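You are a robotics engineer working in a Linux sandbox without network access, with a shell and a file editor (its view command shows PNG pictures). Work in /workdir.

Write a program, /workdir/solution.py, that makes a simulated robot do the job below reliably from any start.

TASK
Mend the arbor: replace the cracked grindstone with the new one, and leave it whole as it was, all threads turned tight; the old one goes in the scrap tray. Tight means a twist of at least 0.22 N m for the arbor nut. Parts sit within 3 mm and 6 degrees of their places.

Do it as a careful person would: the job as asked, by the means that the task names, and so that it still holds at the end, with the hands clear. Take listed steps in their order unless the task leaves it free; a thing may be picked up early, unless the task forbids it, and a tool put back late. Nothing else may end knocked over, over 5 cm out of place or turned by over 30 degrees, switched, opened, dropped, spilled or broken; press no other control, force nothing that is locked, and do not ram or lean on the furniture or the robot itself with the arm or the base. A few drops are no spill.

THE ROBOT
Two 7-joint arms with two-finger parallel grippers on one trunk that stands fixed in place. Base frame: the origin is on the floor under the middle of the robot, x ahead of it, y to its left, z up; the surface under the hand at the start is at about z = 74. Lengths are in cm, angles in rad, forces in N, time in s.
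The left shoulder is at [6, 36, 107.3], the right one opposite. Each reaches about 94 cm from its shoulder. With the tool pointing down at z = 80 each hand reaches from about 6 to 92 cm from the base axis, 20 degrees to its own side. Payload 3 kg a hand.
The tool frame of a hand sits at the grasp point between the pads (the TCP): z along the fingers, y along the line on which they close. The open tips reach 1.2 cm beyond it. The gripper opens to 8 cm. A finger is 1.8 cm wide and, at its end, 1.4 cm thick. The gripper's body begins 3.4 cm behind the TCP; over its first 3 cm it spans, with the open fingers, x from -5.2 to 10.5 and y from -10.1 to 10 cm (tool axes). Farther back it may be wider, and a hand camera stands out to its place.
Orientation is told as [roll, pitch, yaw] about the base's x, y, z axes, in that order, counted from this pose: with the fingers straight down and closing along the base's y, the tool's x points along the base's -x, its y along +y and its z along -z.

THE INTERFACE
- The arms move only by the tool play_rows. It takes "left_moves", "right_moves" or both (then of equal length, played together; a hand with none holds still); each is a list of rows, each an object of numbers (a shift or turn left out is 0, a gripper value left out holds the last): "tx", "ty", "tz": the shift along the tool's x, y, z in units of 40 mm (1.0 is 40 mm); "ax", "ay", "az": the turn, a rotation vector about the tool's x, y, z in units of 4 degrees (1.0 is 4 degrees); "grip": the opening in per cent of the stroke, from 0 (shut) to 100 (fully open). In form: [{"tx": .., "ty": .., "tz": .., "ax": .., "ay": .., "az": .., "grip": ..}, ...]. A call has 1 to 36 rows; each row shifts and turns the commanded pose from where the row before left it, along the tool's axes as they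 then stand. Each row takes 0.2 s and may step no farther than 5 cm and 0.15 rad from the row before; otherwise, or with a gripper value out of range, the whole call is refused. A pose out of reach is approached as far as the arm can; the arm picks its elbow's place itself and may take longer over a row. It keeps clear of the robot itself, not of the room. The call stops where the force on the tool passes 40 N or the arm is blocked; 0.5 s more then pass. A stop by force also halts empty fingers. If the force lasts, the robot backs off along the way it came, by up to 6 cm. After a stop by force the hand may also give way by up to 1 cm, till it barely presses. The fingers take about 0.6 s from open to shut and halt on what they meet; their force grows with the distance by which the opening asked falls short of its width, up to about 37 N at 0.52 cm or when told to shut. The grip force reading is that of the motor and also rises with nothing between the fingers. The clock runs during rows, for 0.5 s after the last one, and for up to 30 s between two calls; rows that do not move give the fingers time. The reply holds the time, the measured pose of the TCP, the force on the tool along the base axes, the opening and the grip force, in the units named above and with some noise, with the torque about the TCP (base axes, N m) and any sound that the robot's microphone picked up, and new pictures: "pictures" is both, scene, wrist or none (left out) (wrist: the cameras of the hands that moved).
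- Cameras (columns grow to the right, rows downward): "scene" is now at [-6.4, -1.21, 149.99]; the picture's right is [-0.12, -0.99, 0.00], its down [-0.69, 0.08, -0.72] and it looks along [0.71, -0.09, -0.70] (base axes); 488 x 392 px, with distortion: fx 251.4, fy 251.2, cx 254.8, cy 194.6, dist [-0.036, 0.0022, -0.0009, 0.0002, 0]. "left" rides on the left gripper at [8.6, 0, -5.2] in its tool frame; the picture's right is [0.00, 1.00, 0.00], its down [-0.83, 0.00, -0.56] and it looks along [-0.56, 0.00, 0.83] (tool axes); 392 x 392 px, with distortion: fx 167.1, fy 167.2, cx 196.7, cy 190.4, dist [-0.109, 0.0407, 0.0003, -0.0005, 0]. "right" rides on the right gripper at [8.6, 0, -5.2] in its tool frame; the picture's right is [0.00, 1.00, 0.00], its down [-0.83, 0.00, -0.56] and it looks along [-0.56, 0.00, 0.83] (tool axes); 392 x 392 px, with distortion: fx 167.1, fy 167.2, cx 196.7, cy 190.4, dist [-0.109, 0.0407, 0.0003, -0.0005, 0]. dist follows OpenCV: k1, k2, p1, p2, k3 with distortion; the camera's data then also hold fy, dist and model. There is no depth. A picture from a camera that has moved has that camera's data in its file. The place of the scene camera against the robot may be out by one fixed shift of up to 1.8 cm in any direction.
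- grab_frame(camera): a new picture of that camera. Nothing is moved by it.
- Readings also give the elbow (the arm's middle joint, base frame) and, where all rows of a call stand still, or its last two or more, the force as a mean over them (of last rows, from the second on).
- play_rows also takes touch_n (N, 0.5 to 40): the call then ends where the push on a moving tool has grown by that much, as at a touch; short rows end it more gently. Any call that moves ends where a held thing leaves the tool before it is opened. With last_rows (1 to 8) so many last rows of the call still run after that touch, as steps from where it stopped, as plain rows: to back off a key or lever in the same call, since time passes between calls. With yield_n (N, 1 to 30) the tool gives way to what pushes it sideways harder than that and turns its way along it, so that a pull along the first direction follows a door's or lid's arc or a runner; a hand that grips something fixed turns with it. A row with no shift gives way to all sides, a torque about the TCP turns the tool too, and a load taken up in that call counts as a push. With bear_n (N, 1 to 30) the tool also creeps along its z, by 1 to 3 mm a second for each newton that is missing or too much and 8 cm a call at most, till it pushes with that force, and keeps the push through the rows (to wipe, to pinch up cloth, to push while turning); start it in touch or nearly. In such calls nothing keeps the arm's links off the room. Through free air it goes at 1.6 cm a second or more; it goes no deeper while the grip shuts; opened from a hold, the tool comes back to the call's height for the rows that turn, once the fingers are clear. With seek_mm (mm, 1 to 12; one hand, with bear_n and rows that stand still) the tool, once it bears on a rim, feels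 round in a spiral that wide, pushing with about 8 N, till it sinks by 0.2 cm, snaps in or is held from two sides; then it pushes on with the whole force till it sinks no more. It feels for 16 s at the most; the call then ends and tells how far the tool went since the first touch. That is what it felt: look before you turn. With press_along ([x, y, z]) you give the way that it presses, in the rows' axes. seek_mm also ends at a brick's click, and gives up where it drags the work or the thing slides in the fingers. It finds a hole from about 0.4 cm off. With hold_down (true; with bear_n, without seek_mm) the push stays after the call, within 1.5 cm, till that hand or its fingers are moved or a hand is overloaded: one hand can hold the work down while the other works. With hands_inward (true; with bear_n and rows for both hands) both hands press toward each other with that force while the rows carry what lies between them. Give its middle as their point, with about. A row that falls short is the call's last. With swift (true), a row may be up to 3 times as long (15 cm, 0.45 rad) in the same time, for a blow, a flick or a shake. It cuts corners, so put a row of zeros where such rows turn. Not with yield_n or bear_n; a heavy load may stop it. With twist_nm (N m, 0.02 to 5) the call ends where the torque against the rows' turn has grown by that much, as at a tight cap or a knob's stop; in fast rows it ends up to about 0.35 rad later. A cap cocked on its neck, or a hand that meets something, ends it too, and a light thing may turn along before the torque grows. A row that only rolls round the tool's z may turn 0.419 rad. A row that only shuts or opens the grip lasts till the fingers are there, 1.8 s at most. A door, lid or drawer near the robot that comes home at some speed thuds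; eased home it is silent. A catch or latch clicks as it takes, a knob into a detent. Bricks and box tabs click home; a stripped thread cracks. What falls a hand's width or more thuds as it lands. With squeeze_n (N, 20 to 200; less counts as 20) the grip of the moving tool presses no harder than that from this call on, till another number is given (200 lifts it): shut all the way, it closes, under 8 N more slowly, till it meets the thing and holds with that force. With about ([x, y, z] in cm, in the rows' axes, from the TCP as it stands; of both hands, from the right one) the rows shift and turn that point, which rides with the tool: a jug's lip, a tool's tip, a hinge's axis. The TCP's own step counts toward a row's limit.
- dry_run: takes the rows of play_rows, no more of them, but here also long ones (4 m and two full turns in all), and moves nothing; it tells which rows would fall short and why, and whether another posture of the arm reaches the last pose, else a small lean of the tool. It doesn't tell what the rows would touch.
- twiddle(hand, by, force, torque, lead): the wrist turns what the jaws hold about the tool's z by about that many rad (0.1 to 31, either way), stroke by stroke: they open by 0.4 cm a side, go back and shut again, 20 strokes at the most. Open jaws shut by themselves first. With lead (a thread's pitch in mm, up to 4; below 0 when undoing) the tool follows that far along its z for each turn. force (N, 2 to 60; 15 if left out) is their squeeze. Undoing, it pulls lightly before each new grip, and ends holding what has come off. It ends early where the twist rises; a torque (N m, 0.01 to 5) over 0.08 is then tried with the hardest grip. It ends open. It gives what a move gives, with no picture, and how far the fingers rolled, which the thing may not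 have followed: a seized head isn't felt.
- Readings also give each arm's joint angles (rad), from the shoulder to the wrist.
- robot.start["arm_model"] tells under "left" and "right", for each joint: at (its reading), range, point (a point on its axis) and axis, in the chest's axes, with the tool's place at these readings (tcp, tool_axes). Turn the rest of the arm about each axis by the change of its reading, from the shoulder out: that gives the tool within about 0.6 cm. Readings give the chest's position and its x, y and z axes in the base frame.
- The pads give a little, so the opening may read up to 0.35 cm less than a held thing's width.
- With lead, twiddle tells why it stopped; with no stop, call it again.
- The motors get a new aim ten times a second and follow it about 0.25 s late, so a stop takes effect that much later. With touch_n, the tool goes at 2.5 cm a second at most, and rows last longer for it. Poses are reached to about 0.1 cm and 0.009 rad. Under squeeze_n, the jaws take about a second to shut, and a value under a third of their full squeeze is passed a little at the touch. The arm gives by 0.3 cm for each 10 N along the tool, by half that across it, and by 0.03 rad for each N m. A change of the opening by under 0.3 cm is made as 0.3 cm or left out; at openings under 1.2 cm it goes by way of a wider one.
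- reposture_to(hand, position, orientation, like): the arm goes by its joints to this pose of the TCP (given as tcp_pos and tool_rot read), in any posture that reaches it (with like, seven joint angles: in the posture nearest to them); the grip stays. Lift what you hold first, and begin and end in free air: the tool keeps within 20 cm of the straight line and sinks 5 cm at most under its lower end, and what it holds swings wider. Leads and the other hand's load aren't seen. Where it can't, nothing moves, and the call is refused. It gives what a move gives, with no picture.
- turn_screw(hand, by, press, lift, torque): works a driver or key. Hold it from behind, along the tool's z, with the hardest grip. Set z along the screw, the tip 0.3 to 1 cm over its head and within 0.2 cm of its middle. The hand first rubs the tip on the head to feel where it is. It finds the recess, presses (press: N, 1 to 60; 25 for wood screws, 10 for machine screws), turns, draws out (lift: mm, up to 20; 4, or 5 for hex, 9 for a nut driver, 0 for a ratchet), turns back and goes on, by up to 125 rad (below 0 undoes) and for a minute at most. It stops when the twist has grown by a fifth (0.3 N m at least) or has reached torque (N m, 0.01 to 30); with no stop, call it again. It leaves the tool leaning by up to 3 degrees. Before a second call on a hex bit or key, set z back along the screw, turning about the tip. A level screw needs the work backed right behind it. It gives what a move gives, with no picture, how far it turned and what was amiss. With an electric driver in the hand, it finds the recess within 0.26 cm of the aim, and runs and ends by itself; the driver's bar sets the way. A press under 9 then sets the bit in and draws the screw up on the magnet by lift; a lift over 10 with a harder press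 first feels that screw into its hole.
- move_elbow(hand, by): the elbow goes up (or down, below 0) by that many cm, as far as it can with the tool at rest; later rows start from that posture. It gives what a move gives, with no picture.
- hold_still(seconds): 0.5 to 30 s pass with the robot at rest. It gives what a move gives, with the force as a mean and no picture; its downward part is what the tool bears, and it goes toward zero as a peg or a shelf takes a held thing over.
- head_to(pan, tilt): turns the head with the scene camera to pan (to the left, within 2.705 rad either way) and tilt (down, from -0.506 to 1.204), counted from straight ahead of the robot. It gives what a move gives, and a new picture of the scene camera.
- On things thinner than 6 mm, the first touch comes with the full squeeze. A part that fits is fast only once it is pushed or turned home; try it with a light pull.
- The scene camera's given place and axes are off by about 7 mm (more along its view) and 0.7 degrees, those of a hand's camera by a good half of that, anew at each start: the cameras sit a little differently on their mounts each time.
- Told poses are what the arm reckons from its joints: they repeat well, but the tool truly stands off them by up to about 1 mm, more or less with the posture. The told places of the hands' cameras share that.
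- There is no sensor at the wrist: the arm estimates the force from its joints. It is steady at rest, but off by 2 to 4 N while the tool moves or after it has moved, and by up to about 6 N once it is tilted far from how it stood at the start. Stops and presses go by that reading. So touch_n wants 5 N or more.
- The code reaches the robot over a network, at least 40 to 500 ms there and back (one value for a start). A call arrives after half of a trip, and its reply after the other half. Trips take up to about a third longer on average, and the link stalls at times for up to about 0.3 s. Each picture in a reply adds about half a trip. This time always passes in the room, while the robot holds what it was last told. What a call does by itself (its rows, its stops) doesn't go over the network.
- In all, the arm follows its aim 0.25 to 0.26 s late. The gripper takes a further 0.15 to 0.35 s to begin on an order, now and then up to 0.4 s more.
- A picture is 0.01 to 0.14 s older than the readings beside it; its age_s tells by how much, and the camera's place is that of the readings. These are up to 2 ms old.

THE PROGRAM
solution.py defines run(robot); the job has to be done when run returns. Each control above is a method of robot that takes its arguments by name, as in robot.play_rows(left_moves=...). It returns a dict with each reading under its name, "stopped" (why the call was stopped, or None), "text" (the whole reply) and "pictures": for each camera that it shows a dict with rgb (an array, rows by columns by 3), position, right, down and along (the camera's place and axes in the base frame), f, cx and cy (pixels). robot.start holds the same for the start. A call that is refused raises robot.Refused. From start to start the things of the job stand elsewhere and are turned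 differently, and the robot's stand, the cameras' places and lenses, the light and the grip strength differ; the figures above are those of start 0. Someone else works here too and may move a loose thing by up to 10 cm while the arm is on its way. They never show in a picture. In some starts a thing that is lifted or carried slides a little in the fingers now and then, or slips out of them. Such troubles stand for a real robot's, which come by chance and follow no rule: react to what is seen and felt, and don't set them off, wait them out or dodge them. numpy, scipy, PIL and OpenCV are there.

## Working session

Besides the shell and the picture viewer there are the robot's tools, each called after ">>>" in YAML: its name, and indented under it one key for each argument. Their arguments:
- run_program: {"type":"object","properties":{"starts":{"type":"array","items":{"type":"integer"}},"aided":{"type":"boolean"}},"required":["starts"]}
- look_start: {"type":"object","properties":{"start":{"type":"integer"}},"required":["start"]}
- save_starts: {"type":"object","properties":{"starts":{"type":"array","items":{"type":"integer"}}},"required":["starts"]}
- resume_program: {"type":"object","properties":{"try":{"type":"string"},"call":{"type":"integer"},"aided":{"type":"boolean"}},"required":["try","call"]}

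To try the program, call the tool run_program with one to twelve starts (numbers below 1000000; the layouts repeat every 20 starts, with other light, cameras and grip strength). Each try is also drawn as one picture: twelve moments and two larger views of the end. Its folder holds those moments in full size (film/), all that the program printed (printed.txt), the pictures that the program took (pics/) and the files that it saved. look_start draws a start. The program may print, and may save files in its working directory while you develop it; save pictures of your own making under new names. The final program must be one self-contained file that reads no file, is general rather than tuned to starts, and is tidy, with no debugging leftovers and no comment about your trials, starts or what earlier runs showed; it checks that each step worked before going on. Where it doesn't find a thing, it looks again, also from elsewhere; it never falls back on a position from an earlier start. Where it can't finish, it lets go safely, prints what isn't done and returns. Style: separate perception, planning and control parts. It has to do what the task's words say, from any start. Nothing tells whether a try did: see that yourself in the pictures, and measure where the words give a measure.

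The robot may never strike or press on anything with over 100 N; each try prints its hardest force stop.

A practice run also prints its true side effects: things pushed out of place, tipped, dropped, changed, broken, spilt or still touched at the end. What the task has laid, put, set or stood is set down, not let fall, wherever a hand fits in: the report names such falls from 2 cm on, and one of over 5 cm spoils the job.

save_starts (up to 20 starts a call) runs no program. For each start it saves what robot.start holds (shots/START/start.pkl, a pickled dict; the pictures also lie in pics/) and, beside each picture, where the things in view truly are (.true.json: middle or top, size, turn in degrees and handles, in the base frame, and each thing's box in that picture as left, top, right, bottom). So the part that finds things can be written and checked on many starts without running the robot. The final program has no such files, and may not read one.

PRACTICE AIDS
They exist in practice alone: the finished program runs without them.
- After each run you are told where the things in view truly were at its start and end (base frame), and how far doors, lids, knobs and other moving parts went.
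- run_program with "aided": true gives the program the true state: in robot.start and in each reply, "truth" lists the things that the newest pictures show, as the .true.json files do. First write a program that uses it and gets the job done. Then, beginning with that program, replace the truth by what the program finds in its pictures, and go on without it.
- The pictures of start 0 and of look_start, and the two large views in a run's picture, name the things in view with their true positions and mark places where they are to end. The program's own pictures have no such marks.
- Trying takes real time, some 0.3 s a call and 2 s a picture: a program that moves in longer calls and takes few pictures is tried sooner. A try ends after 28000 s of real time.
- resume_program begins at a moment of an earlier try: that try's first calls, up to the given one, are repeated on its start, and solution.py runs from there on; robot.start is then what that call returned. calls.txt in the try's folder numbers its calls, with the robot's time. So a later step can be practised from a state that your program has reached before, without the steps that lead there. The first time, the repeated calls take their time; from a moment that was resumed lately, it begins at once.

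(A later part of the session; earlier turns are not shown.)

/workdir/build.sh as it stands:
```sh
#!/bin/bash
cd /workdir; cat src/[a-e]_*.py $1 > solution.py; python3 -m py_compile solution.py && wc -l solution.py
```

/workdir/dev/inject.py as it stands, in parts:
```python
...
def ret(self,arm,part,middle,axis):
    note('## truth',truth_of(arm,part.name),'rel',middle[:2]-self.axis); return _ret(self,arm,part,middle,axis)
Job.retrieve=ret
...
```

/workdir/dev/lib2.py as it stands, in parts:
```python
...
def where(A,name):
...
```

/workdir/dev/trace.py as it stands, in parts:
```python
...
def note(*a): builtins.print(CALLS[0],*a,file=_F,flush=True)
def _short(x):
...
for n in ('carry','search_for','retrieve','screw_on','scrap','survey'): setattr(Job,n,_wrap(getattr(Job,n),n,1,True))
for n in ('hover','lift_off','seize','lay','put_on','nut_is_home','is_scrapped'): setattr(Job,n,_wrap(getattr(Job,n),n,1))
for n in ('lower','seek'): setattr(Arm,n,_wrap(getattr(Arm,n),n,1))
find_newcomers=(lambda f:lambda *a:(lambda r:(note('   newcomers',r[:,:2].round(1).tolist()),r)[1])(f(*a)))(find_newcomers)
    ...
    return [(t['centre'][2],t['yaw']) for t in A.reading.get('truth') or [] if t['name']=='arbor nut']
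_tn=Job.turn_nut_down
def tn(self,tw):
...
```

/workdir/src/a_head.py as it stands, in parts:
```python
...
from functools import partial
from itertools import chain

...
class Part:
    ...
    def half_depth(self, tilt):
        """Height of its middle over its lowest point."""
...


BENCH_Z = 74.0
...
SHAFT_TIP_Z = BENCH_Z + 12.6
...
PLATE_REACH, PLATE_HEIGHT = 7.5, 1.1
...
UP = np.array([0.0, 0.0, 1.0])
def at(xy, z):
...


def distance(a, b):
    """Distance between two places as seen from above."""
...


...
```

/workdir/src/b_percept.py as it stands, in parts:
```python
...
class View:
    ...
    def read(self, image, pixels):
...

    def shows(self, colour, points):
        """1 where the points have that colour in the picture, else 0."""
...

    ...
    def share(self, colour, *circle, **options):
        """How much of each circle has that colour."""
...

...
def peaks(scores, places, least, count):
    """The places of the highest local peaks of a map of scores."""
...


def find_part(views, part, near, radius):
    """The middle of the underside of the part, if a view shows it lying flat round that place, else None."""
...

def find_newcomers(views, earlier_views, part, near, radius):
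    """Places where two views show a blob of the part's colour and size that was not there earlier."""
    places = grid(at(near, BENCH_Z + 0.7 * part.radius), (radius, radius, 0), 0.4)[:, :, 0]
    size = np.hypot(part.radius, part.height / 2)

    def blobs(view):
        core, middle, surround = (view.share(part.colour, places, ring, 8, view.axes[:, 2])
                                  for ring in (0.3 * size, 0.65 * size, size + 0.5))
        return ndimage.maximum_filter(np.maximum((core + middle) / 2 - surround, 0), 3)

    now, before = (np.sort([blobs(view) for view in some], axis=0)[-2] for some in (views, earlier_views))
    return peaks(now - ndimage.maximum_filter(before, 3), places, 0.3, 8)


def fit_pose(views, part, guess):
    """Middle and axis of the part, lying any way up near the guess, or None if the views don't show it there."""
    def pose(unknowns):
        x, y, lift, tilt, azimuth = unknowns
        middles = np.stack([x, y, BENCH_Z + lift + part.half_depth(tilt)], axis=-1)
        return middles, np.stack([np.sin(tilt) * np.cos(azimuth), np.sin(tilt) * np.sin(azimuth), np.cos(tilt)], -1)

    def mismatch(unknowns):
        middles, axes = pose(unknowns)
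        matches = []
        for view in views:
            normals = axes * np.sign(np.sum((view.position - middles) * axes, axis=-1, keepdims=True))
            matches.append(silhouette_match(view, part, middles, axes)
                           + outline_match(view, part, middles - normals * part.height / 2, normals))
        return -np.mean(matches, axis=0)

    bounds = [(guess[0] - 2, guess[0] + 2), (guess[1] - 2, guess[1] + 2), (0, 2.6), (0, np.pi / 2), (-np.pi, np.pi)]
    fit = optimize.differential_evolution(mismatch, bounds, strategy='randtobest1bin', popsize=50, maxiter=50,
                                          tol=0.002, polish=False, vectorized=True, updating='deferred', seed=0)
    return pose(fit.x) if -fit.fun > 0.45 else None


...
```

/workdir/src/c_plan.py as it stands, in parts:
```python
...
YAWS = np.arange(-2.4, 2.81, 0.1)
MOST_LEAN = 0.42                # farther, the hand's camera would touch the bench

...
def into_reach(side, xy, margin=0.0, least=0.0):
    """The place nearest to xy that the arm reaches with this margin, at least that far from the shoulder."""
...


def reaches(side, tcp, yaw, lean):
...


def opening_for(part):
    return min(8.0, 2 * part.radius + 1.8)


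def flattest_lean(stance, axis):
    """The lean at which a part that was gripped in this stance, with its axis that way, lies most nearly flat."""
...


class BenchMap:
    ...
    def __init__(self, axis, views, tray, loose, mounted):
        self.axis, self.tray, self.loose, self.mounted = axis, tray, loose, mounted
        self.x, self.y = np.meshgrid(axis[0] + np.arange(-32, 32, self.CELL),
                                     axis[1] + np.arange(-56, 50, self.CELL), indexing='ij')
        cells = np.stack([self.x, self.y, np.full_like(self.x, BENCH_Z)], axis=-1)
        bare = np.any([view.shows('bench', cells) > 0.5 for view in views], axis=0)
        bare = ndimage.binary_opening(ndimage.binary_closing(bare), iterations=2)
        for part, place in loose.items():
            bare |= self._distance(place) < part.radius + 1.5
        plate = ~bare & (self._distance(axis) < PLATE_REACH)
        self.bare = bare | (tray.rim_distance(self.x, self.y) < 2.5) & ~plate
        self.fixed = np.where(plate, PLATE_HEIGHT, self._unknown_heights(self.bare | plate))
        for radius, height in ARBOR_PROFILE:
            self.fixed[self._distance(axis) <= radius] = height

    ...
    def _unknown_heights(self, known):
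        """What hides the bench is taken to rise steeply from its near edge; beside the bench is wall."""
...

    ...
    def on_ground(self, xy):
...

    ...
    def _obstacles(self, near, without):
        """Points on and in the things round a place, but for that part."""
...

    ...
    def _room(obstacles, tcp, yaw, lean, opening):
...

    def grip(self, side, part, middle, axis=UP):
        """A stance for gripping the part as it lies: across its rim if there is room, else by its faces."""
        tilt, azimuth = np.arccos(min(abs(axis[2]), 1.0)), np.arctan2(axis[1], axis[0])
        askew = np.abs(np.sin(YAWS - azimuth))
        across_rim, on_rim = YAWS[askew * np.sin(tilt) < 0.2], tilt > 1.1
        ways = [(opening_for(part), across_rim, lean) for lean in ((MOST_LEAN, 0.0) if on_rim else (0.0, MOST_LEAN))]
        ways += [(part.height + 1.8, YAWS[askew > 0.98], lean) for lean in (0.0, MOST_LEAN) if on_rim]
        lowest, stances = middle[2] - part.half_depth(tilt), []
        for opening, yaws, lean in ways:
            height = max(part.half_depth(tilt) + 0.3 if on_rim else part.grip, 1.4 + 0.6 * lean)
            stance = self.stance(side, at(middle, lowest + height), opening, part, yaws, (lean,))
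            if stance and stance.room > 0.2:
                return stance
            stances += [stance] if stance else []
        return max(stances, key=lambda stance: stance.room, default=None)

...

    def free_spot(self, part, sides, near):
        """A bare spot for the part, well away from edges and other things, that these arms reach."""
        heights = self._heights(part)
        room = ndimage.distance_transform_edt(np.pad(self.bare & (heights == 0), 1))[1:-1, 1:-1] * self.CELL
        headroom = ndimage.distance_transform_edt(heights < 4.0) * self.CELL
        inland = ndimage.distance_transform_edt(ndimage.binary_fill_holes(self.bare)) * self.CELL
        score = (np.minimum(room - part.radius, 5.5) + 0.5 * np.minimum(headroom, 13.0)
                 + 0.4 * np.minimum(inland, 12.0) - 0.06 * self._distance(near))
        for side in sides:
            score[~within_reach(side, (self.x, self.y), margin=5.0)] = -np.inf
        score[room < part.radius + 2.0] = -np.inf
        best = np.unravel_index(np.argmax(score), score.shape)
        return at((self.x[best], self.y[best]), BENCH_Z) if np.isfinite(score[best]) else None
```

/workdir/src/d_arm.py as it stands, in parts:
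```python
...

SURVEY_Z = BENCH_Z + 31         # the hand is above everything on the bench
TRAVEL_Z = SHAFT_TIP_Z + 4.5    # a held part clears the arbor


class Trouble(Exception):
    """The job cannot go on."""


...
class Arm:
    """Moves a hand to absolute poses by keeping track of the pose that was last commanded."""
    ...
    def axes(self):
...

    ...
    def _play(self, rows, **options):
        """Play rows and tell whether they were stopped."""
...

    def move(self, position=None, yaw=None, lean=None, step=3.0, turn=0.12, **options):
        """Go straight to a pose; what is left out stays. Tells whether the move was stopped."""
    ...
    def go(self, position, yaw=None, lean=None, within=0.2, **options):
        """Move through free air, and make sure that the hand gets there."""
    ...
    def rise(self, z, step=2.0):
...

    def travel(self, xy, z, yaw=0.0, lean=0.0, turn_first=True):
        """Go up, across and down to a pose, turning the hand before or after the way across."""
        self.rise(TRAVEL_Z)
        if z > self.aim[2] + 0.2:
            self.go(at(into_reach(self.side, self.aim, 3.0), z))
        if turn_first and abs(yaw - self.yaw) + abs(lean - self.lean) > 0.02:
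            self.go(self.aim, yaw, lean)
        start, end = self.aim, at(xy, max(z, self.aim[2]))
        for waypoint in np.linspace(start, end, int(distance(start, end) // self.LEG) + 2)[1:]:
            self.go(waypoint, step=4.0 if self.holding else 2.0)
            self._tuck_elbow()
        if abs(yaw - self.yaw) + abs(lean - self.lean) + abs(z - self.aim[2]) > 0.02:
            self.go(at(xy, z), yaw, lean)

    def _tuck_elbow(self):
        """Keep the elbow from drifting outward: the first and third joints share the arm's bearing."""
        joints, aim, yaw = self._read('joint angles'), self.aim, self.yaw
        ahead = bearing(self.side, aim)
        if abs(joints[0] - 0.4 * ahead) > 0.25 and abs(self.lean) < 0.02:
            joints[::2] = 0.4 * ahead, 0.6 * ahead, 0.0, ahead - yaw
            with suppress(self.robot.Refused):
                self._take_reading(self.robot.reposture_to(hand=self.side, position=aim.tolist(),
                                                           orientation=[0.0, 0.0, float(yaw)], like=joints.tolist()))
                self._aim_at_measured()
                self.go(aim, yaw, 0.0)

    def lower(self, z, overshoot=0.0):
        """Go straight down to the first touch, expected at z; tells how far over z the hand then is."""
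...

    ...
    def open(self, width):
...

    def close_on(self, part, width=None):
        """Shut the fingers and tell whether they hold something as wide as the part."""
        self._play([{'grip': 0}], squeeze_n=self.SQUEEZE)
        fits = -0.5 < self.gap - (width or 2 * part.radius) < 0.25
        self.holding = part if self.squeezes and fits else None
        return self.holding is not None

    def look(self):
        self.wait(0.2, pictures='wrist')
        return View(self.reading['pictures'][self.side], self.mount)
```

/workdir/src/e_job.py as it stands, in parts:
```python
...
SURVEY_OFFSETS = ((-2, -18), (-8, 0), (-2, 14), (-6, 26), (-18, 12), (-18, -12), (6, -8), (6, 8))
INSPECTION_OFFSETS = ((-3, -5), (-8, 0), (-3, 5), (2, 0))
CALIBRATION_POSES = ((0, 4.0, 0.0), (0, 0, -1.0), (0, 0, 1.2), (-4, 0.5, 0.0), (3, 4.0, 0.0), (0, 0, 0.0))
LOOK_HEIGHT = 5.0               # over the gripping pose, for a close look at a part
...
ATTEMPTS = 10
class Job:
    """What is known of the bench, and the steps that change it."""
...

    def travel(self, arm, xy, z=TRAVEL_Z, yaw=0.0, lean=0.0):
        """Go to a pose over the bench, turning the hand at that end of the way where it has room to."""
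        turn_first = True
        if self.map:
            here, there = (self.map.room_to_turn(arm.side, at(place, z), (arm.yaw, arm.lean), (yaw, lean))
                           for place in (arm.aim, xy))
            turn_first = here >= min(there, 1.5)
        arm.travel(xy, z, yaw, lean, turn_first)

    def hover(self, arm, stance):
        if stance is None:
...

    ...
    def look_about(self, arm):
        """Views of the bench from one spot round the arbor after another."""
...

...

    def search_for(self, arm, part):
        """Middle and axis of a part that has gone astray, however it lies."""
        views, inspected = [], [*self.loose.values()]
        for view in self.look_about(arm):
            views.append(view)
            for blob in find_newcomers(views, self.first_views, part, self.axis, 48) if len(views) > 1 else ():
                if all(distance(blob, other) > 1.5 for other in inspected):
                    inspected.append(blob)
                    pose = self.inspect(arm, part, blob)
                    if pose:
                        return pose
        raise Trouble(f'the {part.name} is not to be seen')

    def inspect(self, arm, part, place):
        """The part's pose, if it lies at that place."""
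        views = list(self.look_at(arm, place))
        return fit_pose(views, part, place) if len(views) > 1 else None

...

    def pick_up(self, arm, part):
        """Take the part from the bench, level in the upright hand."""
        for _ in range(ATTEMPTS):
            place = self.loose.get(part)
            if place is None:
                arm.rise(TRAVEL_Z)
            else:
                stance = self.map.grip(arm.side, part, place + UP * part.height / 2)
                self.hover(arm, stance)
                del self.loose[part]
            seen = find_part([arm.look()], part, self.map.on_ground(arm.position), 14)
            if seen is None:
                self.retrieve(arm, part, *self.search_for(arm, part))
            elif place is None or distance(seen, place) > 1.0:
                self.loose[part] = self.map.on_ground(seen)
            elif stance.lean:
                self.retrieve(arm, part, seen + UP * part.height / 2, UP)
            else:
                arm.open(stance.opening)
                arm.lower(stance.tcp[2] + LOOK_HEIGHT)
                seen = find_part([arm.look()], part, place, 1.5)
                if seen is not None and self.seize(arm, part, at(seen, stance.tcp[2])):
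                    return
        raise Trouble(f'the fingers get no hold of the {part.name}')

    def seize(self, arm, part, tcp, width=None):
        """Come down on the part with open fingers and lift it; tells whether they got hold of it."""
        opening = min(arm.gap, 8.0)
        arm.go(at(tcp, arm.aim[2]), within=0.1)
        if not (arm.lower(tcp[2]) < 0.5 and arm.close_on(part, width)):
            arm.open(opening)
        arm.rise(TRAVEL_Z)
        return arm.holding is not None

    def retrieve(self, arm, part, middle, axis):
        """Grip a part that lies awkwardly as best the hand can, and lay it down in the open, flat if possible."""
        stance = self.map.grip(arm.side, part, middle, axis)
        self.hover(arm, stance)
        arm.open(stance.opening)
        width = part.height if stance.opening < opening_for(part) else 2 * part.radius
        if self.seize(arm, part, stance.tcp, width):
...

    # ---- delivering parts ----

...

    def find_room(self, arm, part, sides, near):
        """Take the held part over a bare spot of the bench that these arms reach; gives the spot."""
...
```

View /workdir/view/a.png

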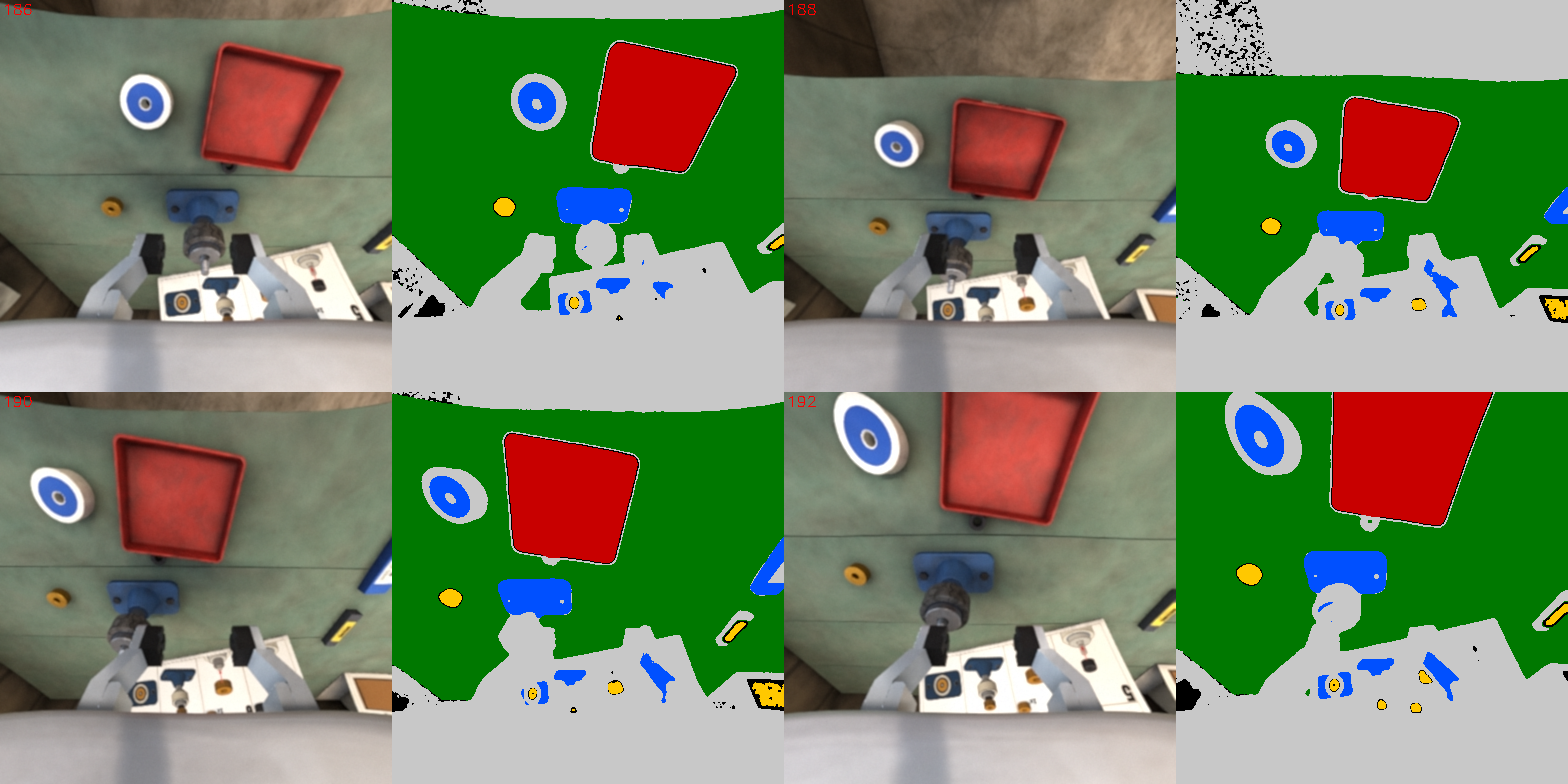

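```bash
cd /workdir && python3 - <<'EOF'
def rep(a,b):
    global s
    assert s.count(a)==1,(s.count(a),a); s=s.replace(a,b)
def between(a,b,new):
    global s
    i=s.index(a); j=s.index(b,i); s=s[:i]+new+s[j:]
p='src/a_head.py'; s=open(p).read()
rep('from itertools import chain','from itertools import chain, product')
open(p,'w').write(s)

p='src/b_percept.py'; s=open(p).read()
between('def find_newcomers','def fit_pose','''def find_newcomers(views, earlier_views, part, places, possible):
    """Those of the possible places where two views show a blob of the part's colour and size that is new."""
    places = places + (0, 0, 0.7 * part.radius)
    size = np.hypot(part.radius, part.height / 2)

    def blobs(view):
        core, middle, surround = (view.share(part.colour, places, ring, 8, view.axes[:, 2])
                                  for ring in (0.3 * size, 0.65 * size, size + 0.5))
        return ndimage.maximum_filter(np.maximum((core + middle) / 2 - surround, 0), 3)

    now, before = (np.sort([blobs(view) for view in some], axis=0)[-2] for some in (views, earlier_views))
    return peaks((now - ndimage.maximum_filter(before, 3)) * possible, places, 0.25, 8)


''')
rep("return -np.mean(matches, axis=0)","return -np.sort(matches, axis=0)[len(views) // 3:].mean(axis=0)")
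rep("-fit.fun > 0.45","-fit.fun > 0.85")
open(p,'w').write(s)

p='src/c_plan.py'; s=open(p).read()
rep("""        cells = np.stack([self.x, self.y, np.full_like(self.x, BENCH_Z)], axis=-1)
        bare = np.any([view.shows('bench', cells) > 0.5""","""        self.cells = np.stack([self.x, self.y, np.full_like(self.x, BENCH_Z)], axis=-1)
        bare = np.any([view.shows('bench', self.cells) > 0.5""")
rep("""        self.fixed = np.where(plate, PLATE_HEIGHT, self._unknown_heights(self.bare | plate))
""","""        self.known = self.bare | plate
        self.fixed = np.where(plate, PLATE_HEIGHT, self._unknown_heights(self.known))
""")
between('    def grip(self','    def free_spot','''    def grip(self, side, part, middle, axis):
        """A stance for gripping the part as it lies: the plainest way that leaves room, else the roomiest."""
        tilt, azimuth = np.arccos(min(abs(axis[2]), 1.0)), np.arctan2(axis[1], axis[0])
        askew, on_rim = np.abs(np.sin(YAWS - azimuth)), tilt > 1.1
        across_rim = 2 * part.radius + 1.4, YAWS[askew * np.sin(tilt) < 0.25]
        by_faces = part.height + 1.8, YAWS[(askew > 0.98) & on_rim]
        leans = (MOST_LEAN, 0.0, -MOST_LEAN) if on_rim else (0.0, MOST_LEAN, -MOST_LEAN)
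        outward = at(middle[:2] - self.axis, 0) / distance(middle, self.axis)
        shifts = (0.0 * outward, 0.7 * outward, 0.7 * outward + 0.4 * part.height * UP)
        lowest, stances = middle[2] - part.half_depth(tilt), []
        for shift, (opening, yaws), lean in product(shifts, (across_rim, by_faces), leans):
            height = max(part.half_depth(tilt) + 0.3, 1.4 + 0.6 * abs(lean))
            stance = self.stance(side, at(middle, lowest + height) + shift, opening, part, yaws, (lean,))
            if stance and stance.room > 0.2:
                return stance
            stances += [stance] if stance else []
        return max(stances, key=lambda stance: stance.room, default=None)

    def place_to_turn(self, side, here, there, first, last):
        """Where, on its way, the hand has room to turn from one yaw and lean to another."""
        def room(xy):
            tcp = at(xy, TRAVEL_Z)
            obstacles = self._obstacles(tcp, None)
            return min(1.5, *(self._room(obstacles, tcp, yaw, lean, 8.0) if reaches(side, tcp, yaw, lean) else -np.inf
                              for yaw, lean in np.linspace(first, last, 7)))

        return max((here, there, self.axis - (12, 0), self.axis - (12, 18)), key=room)

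''')
rep("""MOST_LEAN = 0.42 ""","""SURVEY_Z = BENCH_Z + 31         # the hand is above everything on the bench
TRAVEL_Z = SHAFT_TIP_Z + 4.5    # a held part clears the arbor
MOST_LEAN = 0.42 """)
open(p,'w').write(s)

p='src/d_arm.py'; s=open(p).read()
between('SURVEY_Z = BENCH_Z','class Trouble','')
between('    def travel(self','    def _tuck_elbow','''    def travel(self, xy, z, yaw, lean, turning_place):
        """Go up, across and down to a pose, turning the hand at that place on the way."""
        self.rise(TRAVEL_Z)
        if z > self.aim[2] + 0.2:
            self.go(at(into_reach(self.side, self.aim, 3.0), z))
        if abs(yaw - self.yaw) + abs(lean - self.lean) > 0.02:
            if turning_place is not None:
                self._cross(turning_place)
            self.go(self.aim, yaw, lean)
        self._cross(xy)
        if z < self.aim[2] - 0.02:
            self.go(at(xy, z))

    def _cross(self, xy):
        legs = int(np.ceil(distance(self.aim, xy) / self.LEG))
        for waypoint in np.linspace(self.aim, at(xy, self.aim[2]), legs + 1)[1:]:
            self.go(waypoint, step=4.0 if self.holding else 2.0)
            self._tuck_elbow()

''')
between('    def close_on(self','    def look(self','''    def close_on(self, part, level=True):
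        """Shut the fingers and tell whether they hold something as wide as the part, level or any way up."""
        self._play([{'grip': 0}], squeeze_n=self.SQUEEZE)
        width = 2 * part.radius
        least, most = (width, width) if level else (part.height, np.hypot(width, part.height))
        self.holding = part if self.squeezes and least - 0.5 < self.gap < most + 0.25 else None
        return self.holding is not None

''')
open(p,'w').write(s)

p='src/e_job.py'; s=open(p).read()
rep("INSPECTION_OFFSETS = ((-3, -5), (-8, 0), (-3, 5), (2, 0))","INSPECTION_OFFSETS = ((1, 0), (2, -6), (7, 0), (2, 6), (-5, 0))")
between('    def travel(self','    def hover(self','''    def travel(self, arm, xy, z=TRAVEL_Z, yaw=0.0, lean=0.0):
        turning_place = self.map and self.map.place_to_turn(arm.side, arm.aim, xy, (arm.yaw, arm.lean), (yaw, lean))
        arm.travel(xy, z, yaw, lean, turning_place)

''')
between('    def search_for(self','    def inspect(self','''    def search_for(self, arm, part):
        """Middle and axis of a part that has gone astray, however it lies."""
        views, inspected = [], [*self.loose.values()]
        for view in self.look_about(arm):
            views.append(view)
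            if len(views) < 2:
                continue
            for blob in find_newcomers(views, self.first_views, part, self.map.cells, self.map.known):
                if all(distance(blob, other) > 1.5 for other in inspected):
                    inspected.append(blob)
                    pose = self.inspect(arm, part, blob)
                    if pose:
                        return pose
        raise Trouble(f'the {part.name} is not to be seen')

''')
between('    def pick_up(self','    # ---- delivering parts','''    def pick_up(self, arm, part):
        """Take the part from the bench, level in the upright hand."""
        missed = []
        for _ in range(ATTEMPTS):
            place = self.loose.pop(part, None)
            if place is None:
                arm.rise(TRAVEL_Z)
                place = find_part([arm.look()], part, self.map.on_ground(arm.position), 14)
            pose = None
            if place is not None:
                place = self.map.on_ground(place)
                stance = self.map.stance(arm.side, place + UP * part.grip, opening_for(part))
                if stance and stance.room > 0.2 and all(distance(place, other) > 1.0 for other in missed):
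                    if self.take_level(arm, part, place, stance):
                        return
                    missed.append(place)
                    continue
                pose = self.inspect(arm, part, place)
            self.retrieve(arm, part, *(pose or self.search_for(arm, part)))
            missed.clear()
        raise Trouble(f'the fingers get no hold of the {part.name}')

    def take_level(self, arm, part, place, stance):
        """Look closely at a part that lies flat, and lift it; tells whether the fingers got hold of it."""
        self.hover(arm, stance)
        arm.open(stance.opening)
        arm.lower(stance.tcp[2] + LOOK_HEIGHT)
        seen = find_part([arm.look()], part, place, 1.5)
        if seen is None:
            return False
        arm.go(at(seen, arm.aim[2]), within=0.1)
        if not (arm.lower(stance.tcp[2]) < 0.5 and arm.close_on(part)):
            arm.open(stance.opening)
        arm.rise(TRAVEL_Z)
        return arm.holding is not None

    def retrieve(self, arm, part, middle, axis):
        """Grip a part that lies awkwardly as best the hand can, and lay it down in the open, flat if possible."""
        stance = self.map.grip(arm.side, part, middle, axis)
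        self.hover(arm, stance)
        arm.open(stance.opening)
        if arm.lower(stance.tcp[2]) > 0.3:
            arm.move(arm.aim + 0.15 * UP)
        if not arm.close_on(part, level=False):
            arm.open(stance.opening)
            return
        arm.rise(TRAVEL_Z)
        spot, opening = self.find_room(arm, part, (arm.side,), self.axis), arm.gap + 1.4
        self.hover(arm, self.map.stance(arm.side, spot + 1.5 * UP, opening, leans=(flattest_lean(stance, axis),)))
        arm.lower(BENCH_Z + part.radius + 1.0, overshoot=part.radius)
        arm.open(opening)
        self.loose[part] = spot

''')
open(p,'w').write(s)
p='dev/trace.py'; s=open(p).read()
rep("'seize',","'take_level','close_on_x',"); s=s.replace("'close_on_x',","")
rep("for n in ('lower','seek'):","for n in ('lower','seek'):")
s=s.replace("_tn=Job.turn_nut_down","""_co=Arm.close_on
def co(self,part,level=True):
    r=_co(self,part,level)
    if not level or (not r): note('   close_on',part.name,level,'gap %.2f'%self.gap,'->',r)
    return r
Arm.close_on=co
_tn=Job.turn_nut_down""")
open(p,'w').write(s)
p='dev/inject.py'; s=open(p).read()
s=s.replace("rel',middle[:2]-self.axis); return","rel',middle[:2]-self.axis,_short(self.map.grip(arm.side,part,middle,axis))); return")
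open(p,'w').write(s)
EOF
grep -n "arm.open(min\|width / 8" src/*; cat dev/trace.py dev/inject.py > dev/ti.py; ./build.sh dev/ti.py; python3 -m pyflakes solution.py 2>/dev/null | head
```

```text
src/d_arm.py:153:        self._play([{'grip': width / 8 * 100}])
src/e_job.py:407:                    arm.open(min(8.0, arm.gap + 1.2))
1232 solution.py
```

```bash
cd /workdir && sed -i "s|self._play(\[{'grip': width / 8 \* 100}\])|self._play([{'grip': min(width / 8, 1.0) * 100}])|" src/d_arm.py && sed -i 's/arm.open(min(8.0, arm.gap + 1.2))/arm.open(arm.gap + 1.2)/' src/e_job.py && sed -i 's/    return min(8.0, 2 \* part.radius + 1.8)/    return 2 * part.radius + 1.8/' src/c_plan.py && ./build.sh dev/ti.py && cat > dev/last.sh <<'EOF'
#!/bin/bash
# digest of the recovery in a batch
cd /workdir; for d in runs/$1_*; do echo "== $d: $(tail -1 $d/printed.txt | cut -c1-90)"; grep -E "##|!!|STOP.*limit|blocked|close_on.*False.*gap|take_level.*False|  de |newcomers" $d/notes.txt | grep -v "## truth \[[^]]*\][^]]*\]$" | cut -c1-175 | tail -${2:-14}; done
EOF
chmod +x dev/last.sh
```

```text
1232 solution.py
```

>>> run_program:
  starts: [21,22,28,30,31,36]
  aided: true

```text
start 21: the program ran to its end; ended at 893 s after 424 calls; force stops 0; side effects: none; picture: runs/032_start21/film.png
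truly, at the start (base frame, cm): new grindstone middle [52.0, -25.6, 75.2], turned -51.0 degrees; steel flange middle [66.5, -11.0, 83.8], turned -90.0 degrees; arbor nut middle [66.5, -11.0, 86.4], turned -90.0 degrees; cracked grindstone middle [66.5, -11.0, 82.1], turned -90.0 degrees; arbor tray top [62.3, 5.1, 74.4], turned -86.0 degrees; polish bar middle [59.0, 28.5, 74.8], turned 3.0 degrees; scrap tray middle [62.3, 5.1, 75.5], turned -86.0 degrees; dressing stick middle [74.5, 28.5, 74.8], turned -4.0 degrees
truly, at the end (base frame, cm): steel flange middle [66.5, -11.0, 80.5], turned -90.0 degrees; new grindstone middle [52.0, -25.6, 75.2], turned -51.0 degrees; steel flange middle [66.5, -11.0, 83.9], turned -90.0 degrees; spacer sleeve middle [50.9, -34.5, 75.5], turned 5.0 degrees; arbor nut middle [62.0, -26.0, 74.7], turned -38.0 degrees; cracked grindstone middle [66.5, -11.0, 82.2], turned -90.0 degrees; arbor tray top [53.4, -39.3, 74.4], turned -85.0 degrees; scrap tray middle [53.4, -39.3, 75.5], turned -85.0 degrees; brown mailer right front ear middle [50.3, 49.9, 74.1], turned to -0.0 degrees (shut 90.0, open 0.0); brown mailer right inner wall middle [59.8, 40.6, 74.1], turned to 0.0 degrees (shut 90.0, open 0.0); polish bar middle [59.0, 28.5, 74.8], turned 3.0 degrees; brown mailer right wall top middle [59.8, 44.5, 74.1], turned to 0.0 degrees (shut 90.0, open 0.0); brown mailer right outer wall middle [59.8, 48.5, 74.1], turned to -0.0 degrees (shut 90.0, open 0.0); brown mailer front wall middle [50.2, 62.0, 74.1], turned to -0.0 degrees (shut 90.0, open 0.0)
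truly, parts that move: brown mailer right inner wall turns from 90 (shut) to 0 (open) degrees: 0 at the start, 0 to 0 on the way, 0 at the end; brown mailer right wall top turns from 90 (shut) to 0 (open) degrees: 0 at the start, 0 to 0 on the way, 0 at the end; brown mailer right front ear turns from 90 (shut) to 0 (open) degrees: -0 at the start, -0 to -0 on the way, -0 at the end; brown mailer right outer wall turns from 90 (shut) to 0 (open) degrees: -0 at the start, -0 to -0 on the way, -0 at the end; brown mailer front wall turns from 90 (shut) to 0 (open) degrees: -0 at the start, -0 to -0 on the way, -0 at the end; brown mailer right back ear turns from 90 (shut) to 0 (open) degrees: 0 at the start, 0 to 0 on the way, 0 at the end
Stopped: the right arm met something on its way. Not done: take off the spacer sleeve; take off the steel flange; lay the cracked grindstone in the scrap tray; put on the new grindstone; put on the steel flange; put on the spacer sleeve; put on the arbor nut and turn it tight; see that the cracked grindstone is still in the scrap tray; take the hands away.

start 22: the program ran to its end; ended at 813 s after 463 calls; force stops 0; side effects: arbor worn was dropped, not set down; picture: runs/032_start22/film.png
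truly, at the start (base frame, cm): new grindstone middle [60.7, -36.8, 75.2], turned -76.0 degrees; steel flange middle [71.5, -16.0, 83.8], turned -90.0 degrees; spacer sleeve middle [71.5, -16.0, 85.0], turned -90.0 degrees; arbor nut middle [71.5, -16.0, 86.4], turned -90.0 degrees; cracked grindstone middle [71.5, -16.0, 82.1], turned -90.0 degrees; arbor tray top [60.0, -3.7, 74.4], turned -68.0 degrees
truly, at the end (base frame, cm): steel flange middle [71.5, -15.9, 80.5], turned -90.0 degrees; new grindstone middle [60.7, -36.8, 75.2], turned -76.0 degrees; steel flange middle [70.9, -40.5, 74.4], turned -32.0 degrees; spacer sleeve middle [60.5, -27.0, 74.7], turned -108.0 degrees; arbor nut middle [70.5, -31.4, 74.7], turned -84.0 degrees; cracked grindstone middle [65.4, -10.2, 75.2], turned -111.0 degrees; arbor tray top [59.2, -1.8, 74.4], turned -58.0 degrees; scrap tray middle [59.2, -1.8, 75.5], turned -58.0 degrees; leaflet middle [92.3, -26.2, 87.3], turned -88.0 degrees; polish bar middle [64.0, 23.5, 74.8], turned 3.0 degrees; brown mailer right front ear middle [55.3, 44.9, 74.1], turned to -0.0 degrees (shut 90.0, open 0.0); dressing stick middle [79.5, 23.5, 74.8], turned -4.0 degrees; brown mailer right wall top middle [64.7, 39.5, 74.1], turned to 0.0 degrees (shut 90.0, open 0.0); brown mailer right inner wall middle [64.7, 35.6, 74.1], turned to 0.0 degrees (shut 90.0, open 0.0); brown mailer front wall middle [55.2, 57.0, 74.1], turned to -0.0 degrees (shut 90.0, open 0.0); brown mailer right outer wall middle [64.7, 43.5, 74.1], turned to -0.0 degrees (shut 90.0, open 0.0)
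truly, parts that move: brown mailer right front ear turns from 90 (shut) to 0 (open) degrees: -0 at the start, -0 to -0 on the way, -0 at the end; brown mailer right wall top turns from 90 (shut) to 0 (open) degrees: 0 at the start, 0 to 0 on the way, 0 at the end; brown mailer right inner wall turns from 90 (shut) to 0 (open) degrees: 0 at the start, 0 to 0 on the way, 0 at the end; brown mailer front wall turns from 90 (shut) to 0 (open) degrees: -0 at the start, -0 to -0 on the way, -0 at the end; brown mailer right outer wall turns from 90 (shut) to 0 (open) degrees: -0 at the start, -0 to -0 on the way, -0 at the end; brown mailer right back ear turns from 90 (shut) to 0 (open) degrees: 0 at the start, 0 to 0 on the way, 0 at the end
Stopped: the fingers get no hold of the cracked grindstone. Not done: lay the cracked grindstone in the scrap tray; put on the new grindstone; put on the steel flange; put on the spacer sleeve; put on the arbor nut and turn it tight; see that the cracked grindstone is still in the scrap tray; take the hands away.

start 28: the program ran to its end; ended at 1120 s after 534 calls; force stops 0; side effects: none; picture: runs/032_start28/film.png
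truly, at the start (base frame, cm): new grindstone middle [60.2, -17.8, 75.2], turned -120.0 degrees; steel flange middle [76.5, -11.0, 83.8], turned -90.0 degrees; arbor nut middle [76.5, -11.0, 86.4], turned -90.0 degrees; cracked grindstone middle [76.5, -11.0, 82.1], turned -90.0 degrees; arbor tray top [61.6, -4.3, 74.4], turned -98.0 degrees; scrap tray middle [61.6, -4.3, 75.5], turned -98.0 degrees; polish bar middle [69.0, 28.5, 74.8], turned 3.0 degrees
truly, at the end (base frame, cm): 
truly, parts that move: brown mailer right front ear turns from 90 (shut) to 0 (open) degrees: -0 at the start, -0 to -0 on the way, -0 at the end
Stopped: a part or its place is out of the left arm's reach. Not done: take off the spacer sleeve; take off the steel flange; lay the cracked grindstone in the scrap tray; put on the new grindstone; put on the steel flange; put on the spacer sleeve; put on the arbor nut and turn it tight; see that the cracked grindstone is still in the scrap tray; take the hands away.

start 30: the program ran to its end; ended at 802 s after 472 calls; force stops 0; side effects: none; picture: runs/032_start30/film.png
truly, at the start (base frame, cm): new grindstone middle [70.7, -23.3, 75.2], turned 148.0 degrees; steel flange middle [66.5, -11.0, 83.8], turned -90.0 degrees; spacer sleeve middle [66.5, -11.0, 85.0], turned -90.0 degrees; arbor nut middle [66.5, -11.0, 86.4], turned -90.0 degrees; cracked grindstone middle [66.5, -11.0, 82.1], turned -90.0 degrees; arbor tray top [59.5, 11.1, 74.4], turned -107.0 degrees; scrap tray middle [59.5, 11.1, 75.5], turned -107.0 degrees; polish bar middle [59.0, 28.5, 74.8], turned 3.0 degrees; dressing stick middle [74.5, 28.5, 74.8], turned -4.0 degrees; brown mailer right inner wall middle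 [59.7, 40.6, 74.1], turned to 0.0 degrees (shut 90.0, open 0.0)
truly, at the end (base frame, cm): new grindstone middle [70.7, -23.3, 75.2], turned 148.0 degrees; steel flange middle [70.1, -22.8, 76.9], turned 125.0 degrees; spacer sleeve middle [54.4, -1.0, 74.7], turned -73.0 degrees; arbor nut middle [55.6, -21.9, 74.7], turned 117.0 degrees; cracked grindstone middle [66.5, -11.0, 82.2], turned -90.0 degrees; arbor tray top [59.5, 11.1, 74.4], turned -107.0 degrees; scrap tray middle [59.5, 11.1, 75.5], turned -107.0 degrees; leaflet middle [96.9, -6.9, 87.3], turned -95.0 degrees; brown mailer right front ear middle [50.3, 49.9, 74.1], turned to -0.0 degrees (shut 90.0, open 0.0); brown mailer right inner wall middle [59.7, 40.6, 74.1], turned to 0.0 degrees (shut 90.0, open 0.0); polish bar middle [59.0, 28.5, 74.8], turned 3.0 degrees; brown mailer right wall top middle [59.7, 44.5, 74.1], turned to 0.0 degrees (shut 90.0, open 0.0); brown mailer right outer wall middle [59.7, 48.5, 74.1], turned to -0.0 degrees (shut 90.0, open 0.0); brown mailer front wall middle [50.2, 62.0, 74.1], turned to -0.0 degrees (shut 90.0, open 0.0); dressing stick middle [74.5, 28.5, 74.8], turned -4.0 degrees
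truly, parts that move: brown mailer right inner wall turns from 90 (shut) to 0 (open) degrees: 0 at the start, 0 to 0 on the way, 0 at the end; brown mailer right wall top turns from 90 (shut) to 0 (open) degrees: 0 at the start, 0 to 0 on the way, 0 at the end; brown mailer right front ear turns from 90 (shut) to 0 (open) degrees: -0 at the start, -0 to -0 on the way, -0 at the end; brown mailer right outer wall turns from 90 (shut) to 0 (open) degrees: -0 at the start, -0 to -0 on the way, -0 at the end; brown mailer front wall turns from 90 (shut) to 0 (open) degrees: -0 at the start, -0 to -0 on the way, -0 at the end; brown mailer right back ear turns from 90 (shut) to 0 (open) degrees: 0 at the start, 0 to 0 on the way, 0 at the end
Stopped: the steel flange is not to be seen. Not done: take off the steel flange; lay the cracked grindstone in the scrap tray; put on the new grindstone; put on the steel flange; put on the spacer sleeve; put on the arbor nut and turn it tight; see that the cracked grindstone is still in the scrap tray; take the hands away.

start 31: the program ran to its end; ended at 1434 s after 788 calls; force stops 4, the hardest at 40 N; side effects: arbor nut was dropped, not set down; arbor flange1 was dropped, not set down; picture: runs/032_start31/film.png
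truly, at the start (base frame, cm): new grindstone middle [44.1, -32.2, 75.2], turned 71.0 degrees; steel flange middle [46.5, -11.0, 83.8], turned -90.0 degrees; spacer sleeve middle [46.5, -11.0, 85.0], turned -90.0 degrees; arbor nut middle [46.5, -11.0, 86.4], turned -90.0 degrees; cracked grindstone middle [46.5, -11.0, 82.1], turned -90.0 degrees; arbor tray top [41.7, 10.4, 74.4], turned -60.0 degrees; leaflet middle [64.5, -8.2, 87.3], turned -93.0 degrees; scrap tray middle [41.7, 10.4, 75.5], turned -60.0 degrees; dressing stick middle [54.5, 28.5, 74.8], turned -4.0 degrees; polish bar middle [39.0, 28.5, 74.8], turned 3.0 degrees
truly, at the end (base frame, cm): new grindstone middle [46.5, -11.0, 82.2], turned -141.0 degrees; steel flange middle [46.4, -11.0, 83.9], turned -164.0 degrees; spacer sleeve middle [46.5, -11.1, 85.0], turned -163.0 degrees; arbor nut middle [55.6, -44.5, 74.7], turned 147.0 degrees; cracked grindstone middle [40.6, 12.0, 75.6], turned -178.0 degrees; arbor tray top [40.7, 12.0, 74.4], turned -64.0 degrees; brown mailer right inner wall middle [39.7, 40.6, 74.1], turned to 0.0 degrees (shut 90.0, open 0.0); brown mailer right wall top middle [39.7, 44.5, 74.1], turned to 0.0 degrees (shut 90.0, open 0.0); polish bar middle [39.0, 28.5, 74.8], turned 3.0 degrees; brown mailer right outer wall middle [39.7, 48.5, 74.1], turned to -0.0 degrees (shut 90.0, open 0.0); leaflet middle [64.7, -8.2, 87.3], turned -93.0 degrees; brown mailer right back ear middle [49.1, 49.9, 74.1], turned to 0.0 degrees (shut 90.0, open 0.0); dressing stick middle [54.5, 28.5, 74.8], turned -4.0 degrees; brown mailer right front ear middle [30.3, 49.9, 74.1], turned to -0.0 degrees (shut 90.0, open 0.0); brown mailer right lid wing middle [58.7, 50.6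, 74.1], turned to 0.0 degrees (shut 90.0, open 0.0); brown mailer middle [39.7, 62.0, 74.1], turned -90.0 degrees
truly, parts that move: brown mailer right inner wall turns from 90 (shut) to 0 (open) degrees: 0 at the start, 0 to 0 on the way, 0 at the end; brown mailer right wall top turns from 90 (shut) to 0 (open) degrees: 0 at the start, 0 to 0 on the way, 0 at the end; brown mailer right outer wall turns from 90 (shut) to 0 (open) degrees: -0 at the start, -0 to -0 on the way, -0 at the end; brown mailer right back ear turns from 90 (shut) to 0 (open) degrees: 0 at the start, 0 to 0 on the way, 0 at the end; brown mailer right front ear turns from 90 (shut) to 0 (open) degrees: -0 at the start, -0 to -0 on the way, -0 at the end; brown mailer right lid wing turns from 90 (shut) to 0 (open) degrees: 0 at the start, 0 to 0 on the way, 0 at the end; brown mailer back wall turns from 90 (shut) to 0 (open) degrees: -0 at the start, -0 to -0 on the way, -0 at the end
Stopped: the fingers get no hold of the arbor nut. Not done: put on the arbor nut and turn it tight; see that the cracked grindstone is still in the scrap tray; take the hands away.

start 36: the program ran to its end; ended at 1068 s after 601 calls; force stops 0; side effects: none; picture: runs/032_start36/film.png
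truly, at the start (base frame, cm): new grindstone middle [60.2, -22.6, 75.2], turned -78.0 degrees; steel flange middle [66.5, -11.0, 83.8], turned -90.0 degrees; spacer sleeve middle [66.5, -11.0, 85.0], turned -90.0 degrees; arbor nut middle [66.5, -11.0, 86.4], turned -90.0 degrees; cracked grindstone middle [66.5, -11.0, 82.1], turned -90.0 degrees; arbor tray top [67.2, 7.0, 74.4], turned -98.0 degrees; polish bar middle [59.0, 28.5, 74.8], turned 3.0 degrees; scrap tray middle [67.2, 7.0, 75.5], turned -98.0 degrees; dressing stick middle [74.5, 28.5, 74.8], turned -4.0 degrees
truly, at the end (base frame, cm): steel flange middle [66.5, -11.1, 80.5], turned -90.0 degrees; new grindstone middle [60.2, -22.6, 75.2], turned -78.0 degrees; steel flange middle [66.1, -31.4, 74.4], turned -108.0 degrees; spacer sleeve middle [54.5, -1.0, 74.7], turned 117.0 degrees; arbor nut middle [72.5, -25.5, 74.7], turned -108.0 degrees; cracked grindstone middle [51.1, 21.8, 76.5], turned -173.0 degrees; arbor tray top [54.8, 22.2, 75.4], turned -15.0 degrees; scrap tray middle [54.8, 22.0, 76.5], turned -15.0 degrees; polish bar middle [59.0, 28.5, 74.8], turned 3.0 degrees; brown mailer right inner wall middle [59.8, 40.6, 74.1], turned to 0.0 degrees (shut 90.0, open 0.0); dressing stick middle [74.5, 28.5, 74.8], turned -4.0 degrees; brown mailer right wall top middle [59.8, 44.5, 74.1], turned to 0.0 degrees (shut 90.0, open 0.0); brown mailer right front ear middle [50.3, 49.9, 74.1], turned to -0.0 degrees (shut 90.0, open 0.0); brown mailer right outer wall middle [59.8, 48.5, 74.1], turned to -0.0 degrees (shut 90.0, open 0.0); brown mailer right back ear middle [69.2, 49.9, 74.1], turned to 0.0 degrees (shut 90.0, open 0.0); brown mailer right lid wing middle [78.7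, 50.6, 74.1], turned to 0.0 degrees (shut 90.0, open 0.0)
truly, parts that move: brown mailer right inner wall turns from 90 (shut) to 0 (open) degrees: 0 at the start, 0 to 0 on the way, 0 at the end; brown mailer right wall top turns from 90 (shut) to 0 (open) degrees: 0 at the start, 0 to 0 on the way, 0 at the end; brown mailer right front ear turns from 90 (shut) to 0 (open) degrees: -0 at the start, -0 to -0 on the way, -0 at the end; brown mailer right outer wall turns from 90 (shut) to 0 (open) degrees: -0 at the start, -0 to -0 on the way, -0 at the end; brown mailer front wall turns from 90 (shut) to 0 (open) degrees: -0 at the start, -0 to -0 on the way, -0 at the end; brown mailer right back ear turns from 90 (shut) to 0 (open) degrees: 0 at the start, 0 to 0 on the way, 0 at the end; brown mailer right lid wing turns from 90 (shut) to 0 (open) degrees: 0 at the start, 0 to 0 on the way, 0 at the end
Stopped: there is no room on the bench for the cracked grindstone. Not done: lay the cracked grindstone in the scrap tray; put on the new grindstone; put on the steel flange; put on the spacer sleeve; put on the arbor nut and turn it tight; see that the cracked grindstone is still in the scrap tray; take the hands away.
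```

```bash
cd /workdir && for s in 21 36 22; do echo == $s; grep -E "##|!!|STOP.*limit|blocked|close_on|take_level.*False|  de |newcomers" runs/032_start$s/notes.txt | cut -c1-185 | awk -v s=$s '(s==21&&$1>180&&$1<300)||(s==36&&$1>380&&$1<520)||(s==22&&$1>330&&$1<400)'; done
```

```text
== 21
188 ## DROP spacer sleeve at [-2.75 10.38]
191 ## truth [([62.9, 9.4, 75.5], 90)]
197    newcomers [[63.0, 10.0]]
214    de 1.18 [62.95  9.46  0.53  1.57 -1.44]
214 ## truth [([62.9, 9.4, 75.5], 90)] rel [-3.57 20.47] Stance[62.83 10.15 76.18] yaw 0.0 lean 0.42 open 3.2 room 0.3
220    close_on spacer sleeve False gap 1.70 -> True
236    take_level right spacer sleeve [ 58.48 -33.54  74.  ] Stance[ 58.48 -33.54  75.4 ] yaw 0.0 lean 0.00 open 4.0 room 2.7 -> False
238 ## truth [([58.9, -34.2, 75.5], 90)]
244    newcomers [[59.0, -35.0], [61.5, -42.5]]
258    de 1.35 [ 58.83 -34.09   0.55   1.5    1.61]
258 ## truth [([58.9, -34.2, 75.5], 90)] rel [ -7.69 -23.08] Stance[ 58.83 -34.09  76.2 ] yaw 1.4 lean 0.42 open 3.6 room 5.2
264    close_on spacer sleeve False gap 0.00 -> False
267 ## truth [([50.9, -34.6, 75.5], 90)]
273    newcomers [[51.0, -35.0], [59.0, -33.0]]
285    de 1.29 [ 51.01 -34.52   0.3    1.5    1.62]
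285 ## truth [([50.9, -34.6, 75.5], 90)] rel [-15.51 -23.51] Stance[ 51.01 -34.52  75.95] yaw 1.4 lean 0.42 open 3.6 room 5.3
291    close_on spacer sleeve False gap 0.00 -> False
294 ## truth [([50.9, -34.6, 75.5], 90)]
== 36
404 ## DROP cracked grindstone at [ 0.77 13.64]
416    close_on cracked grindstone True gap 5.85 -> False
418    take_level right cracked grindstone [66.9  10.59 74.4 ] Stance[66.9  10.59 77.1 ] yaw 0.0 lean 0.00 open 7.4 room 0.3 -> False
430    de 1.48 [66.99 10.47  0.13  0.08 -2.41]
430 ## truth [([66.8, 10.3, 75.6], 180)] rel [ 0.44 21.47] Stance[67.01 11.17 75.91] yaw 0.0 lean 0.00 open 7.0 room 0.7
435    close_on cracked grindstone False gap 0.00 -> False
448    de 1.47 [67.07 10.43  0.04  0.07 -2.38]
448 ## truth [([66.8, 10.3, 75.6], 180)] rel [ 0.51 21.43] Stance[67.08 11.13 75.77] yaw 0.0 lean 0.00 open 7.0 room 0.6
453    close_on cracked grindstone False gap 5.88 -> True
473    close_on cracked grindstone True gap 5.85 -> False
475    take_level right cracked grindstone [ 55.05 -31.99  74.  ] Stance[ 55.05 -31.99  76.7 ] yaw 0.0 lean 0.00 open 7.4 room 3.3 -> False
486    de 1.44 [ 55.17 -32.01   0.14   0.07  -1.76]
486 ## truth [([55.0, -32.1, 75.6], 180)] rel [-11.39 -21.01] Stance[ 55.17 -32.01  75.89] yaw 0.0 lean 0.00 open 7.0 room 2.8
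491    close_on cracked grindstone False gap 5.85 -> True
507    close_on cracked grindstone True gap 5.85 -> False
509    take_level right cracked grindstone [ 55.05 -31.99  74.  ] Stance[ 55.05 -31.99  76.7 ] yaw 0.0 lean 0.00 open 7.4 room 3.3 -> False
== 22
331    de 1.28 [ 65.34 -10.21   0.02   0.01  -2.04]
331 ## truth [([65.4, -10.2, 75.2], 0)] rel [-6.19  5.81] Stance[ 65.34 -10.21  75.6 ] yaw 0.2 lean 0.00 open 7.0 room 0.8
337    close_on cracked grindstone False gap 0.00 -> False
350    take_level right cracked grindstone [ 65.35 -10.19  74.  ] Stance[ 65.35 -10.19  76.7 ] yaw 0.2 lean 0.00 open 7.4 room 0.9 -> False
362    de 1.30 [ 65.34 -10.23   0.02   0.01   2.52]
362 ## truth [([65.4, -10.2, 75.2], 0)] rel [-6.2  5.8] Stance[ 65.34 -10.23  75.6 ] yaw 0.2 lean 0.00 open 7.0 room 0.8
368    close_on cracked grindstone False gap 0.00 -> False
380    take_level right cracked grindstone [ 65.35 -10.24  74.  ] Stance[ 65.35 -10.24  76.7 ] yaw 0.2 lean 0.00 open 7.4 room 0.9 -> False
393    de 1.29 [ 65.29 -10.18   0.06   0.02  -1.7 ]
393 ## truth [([65.4, -10.2, 75.2], 0)] rel [-6.25  5.84] Stance[ 65.29 -10.18  75.67] yaw 0.2 lean 0.00 open 7.0 room 0.9
399    close_on cracked grindstone False gap 0.00 -> False
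```

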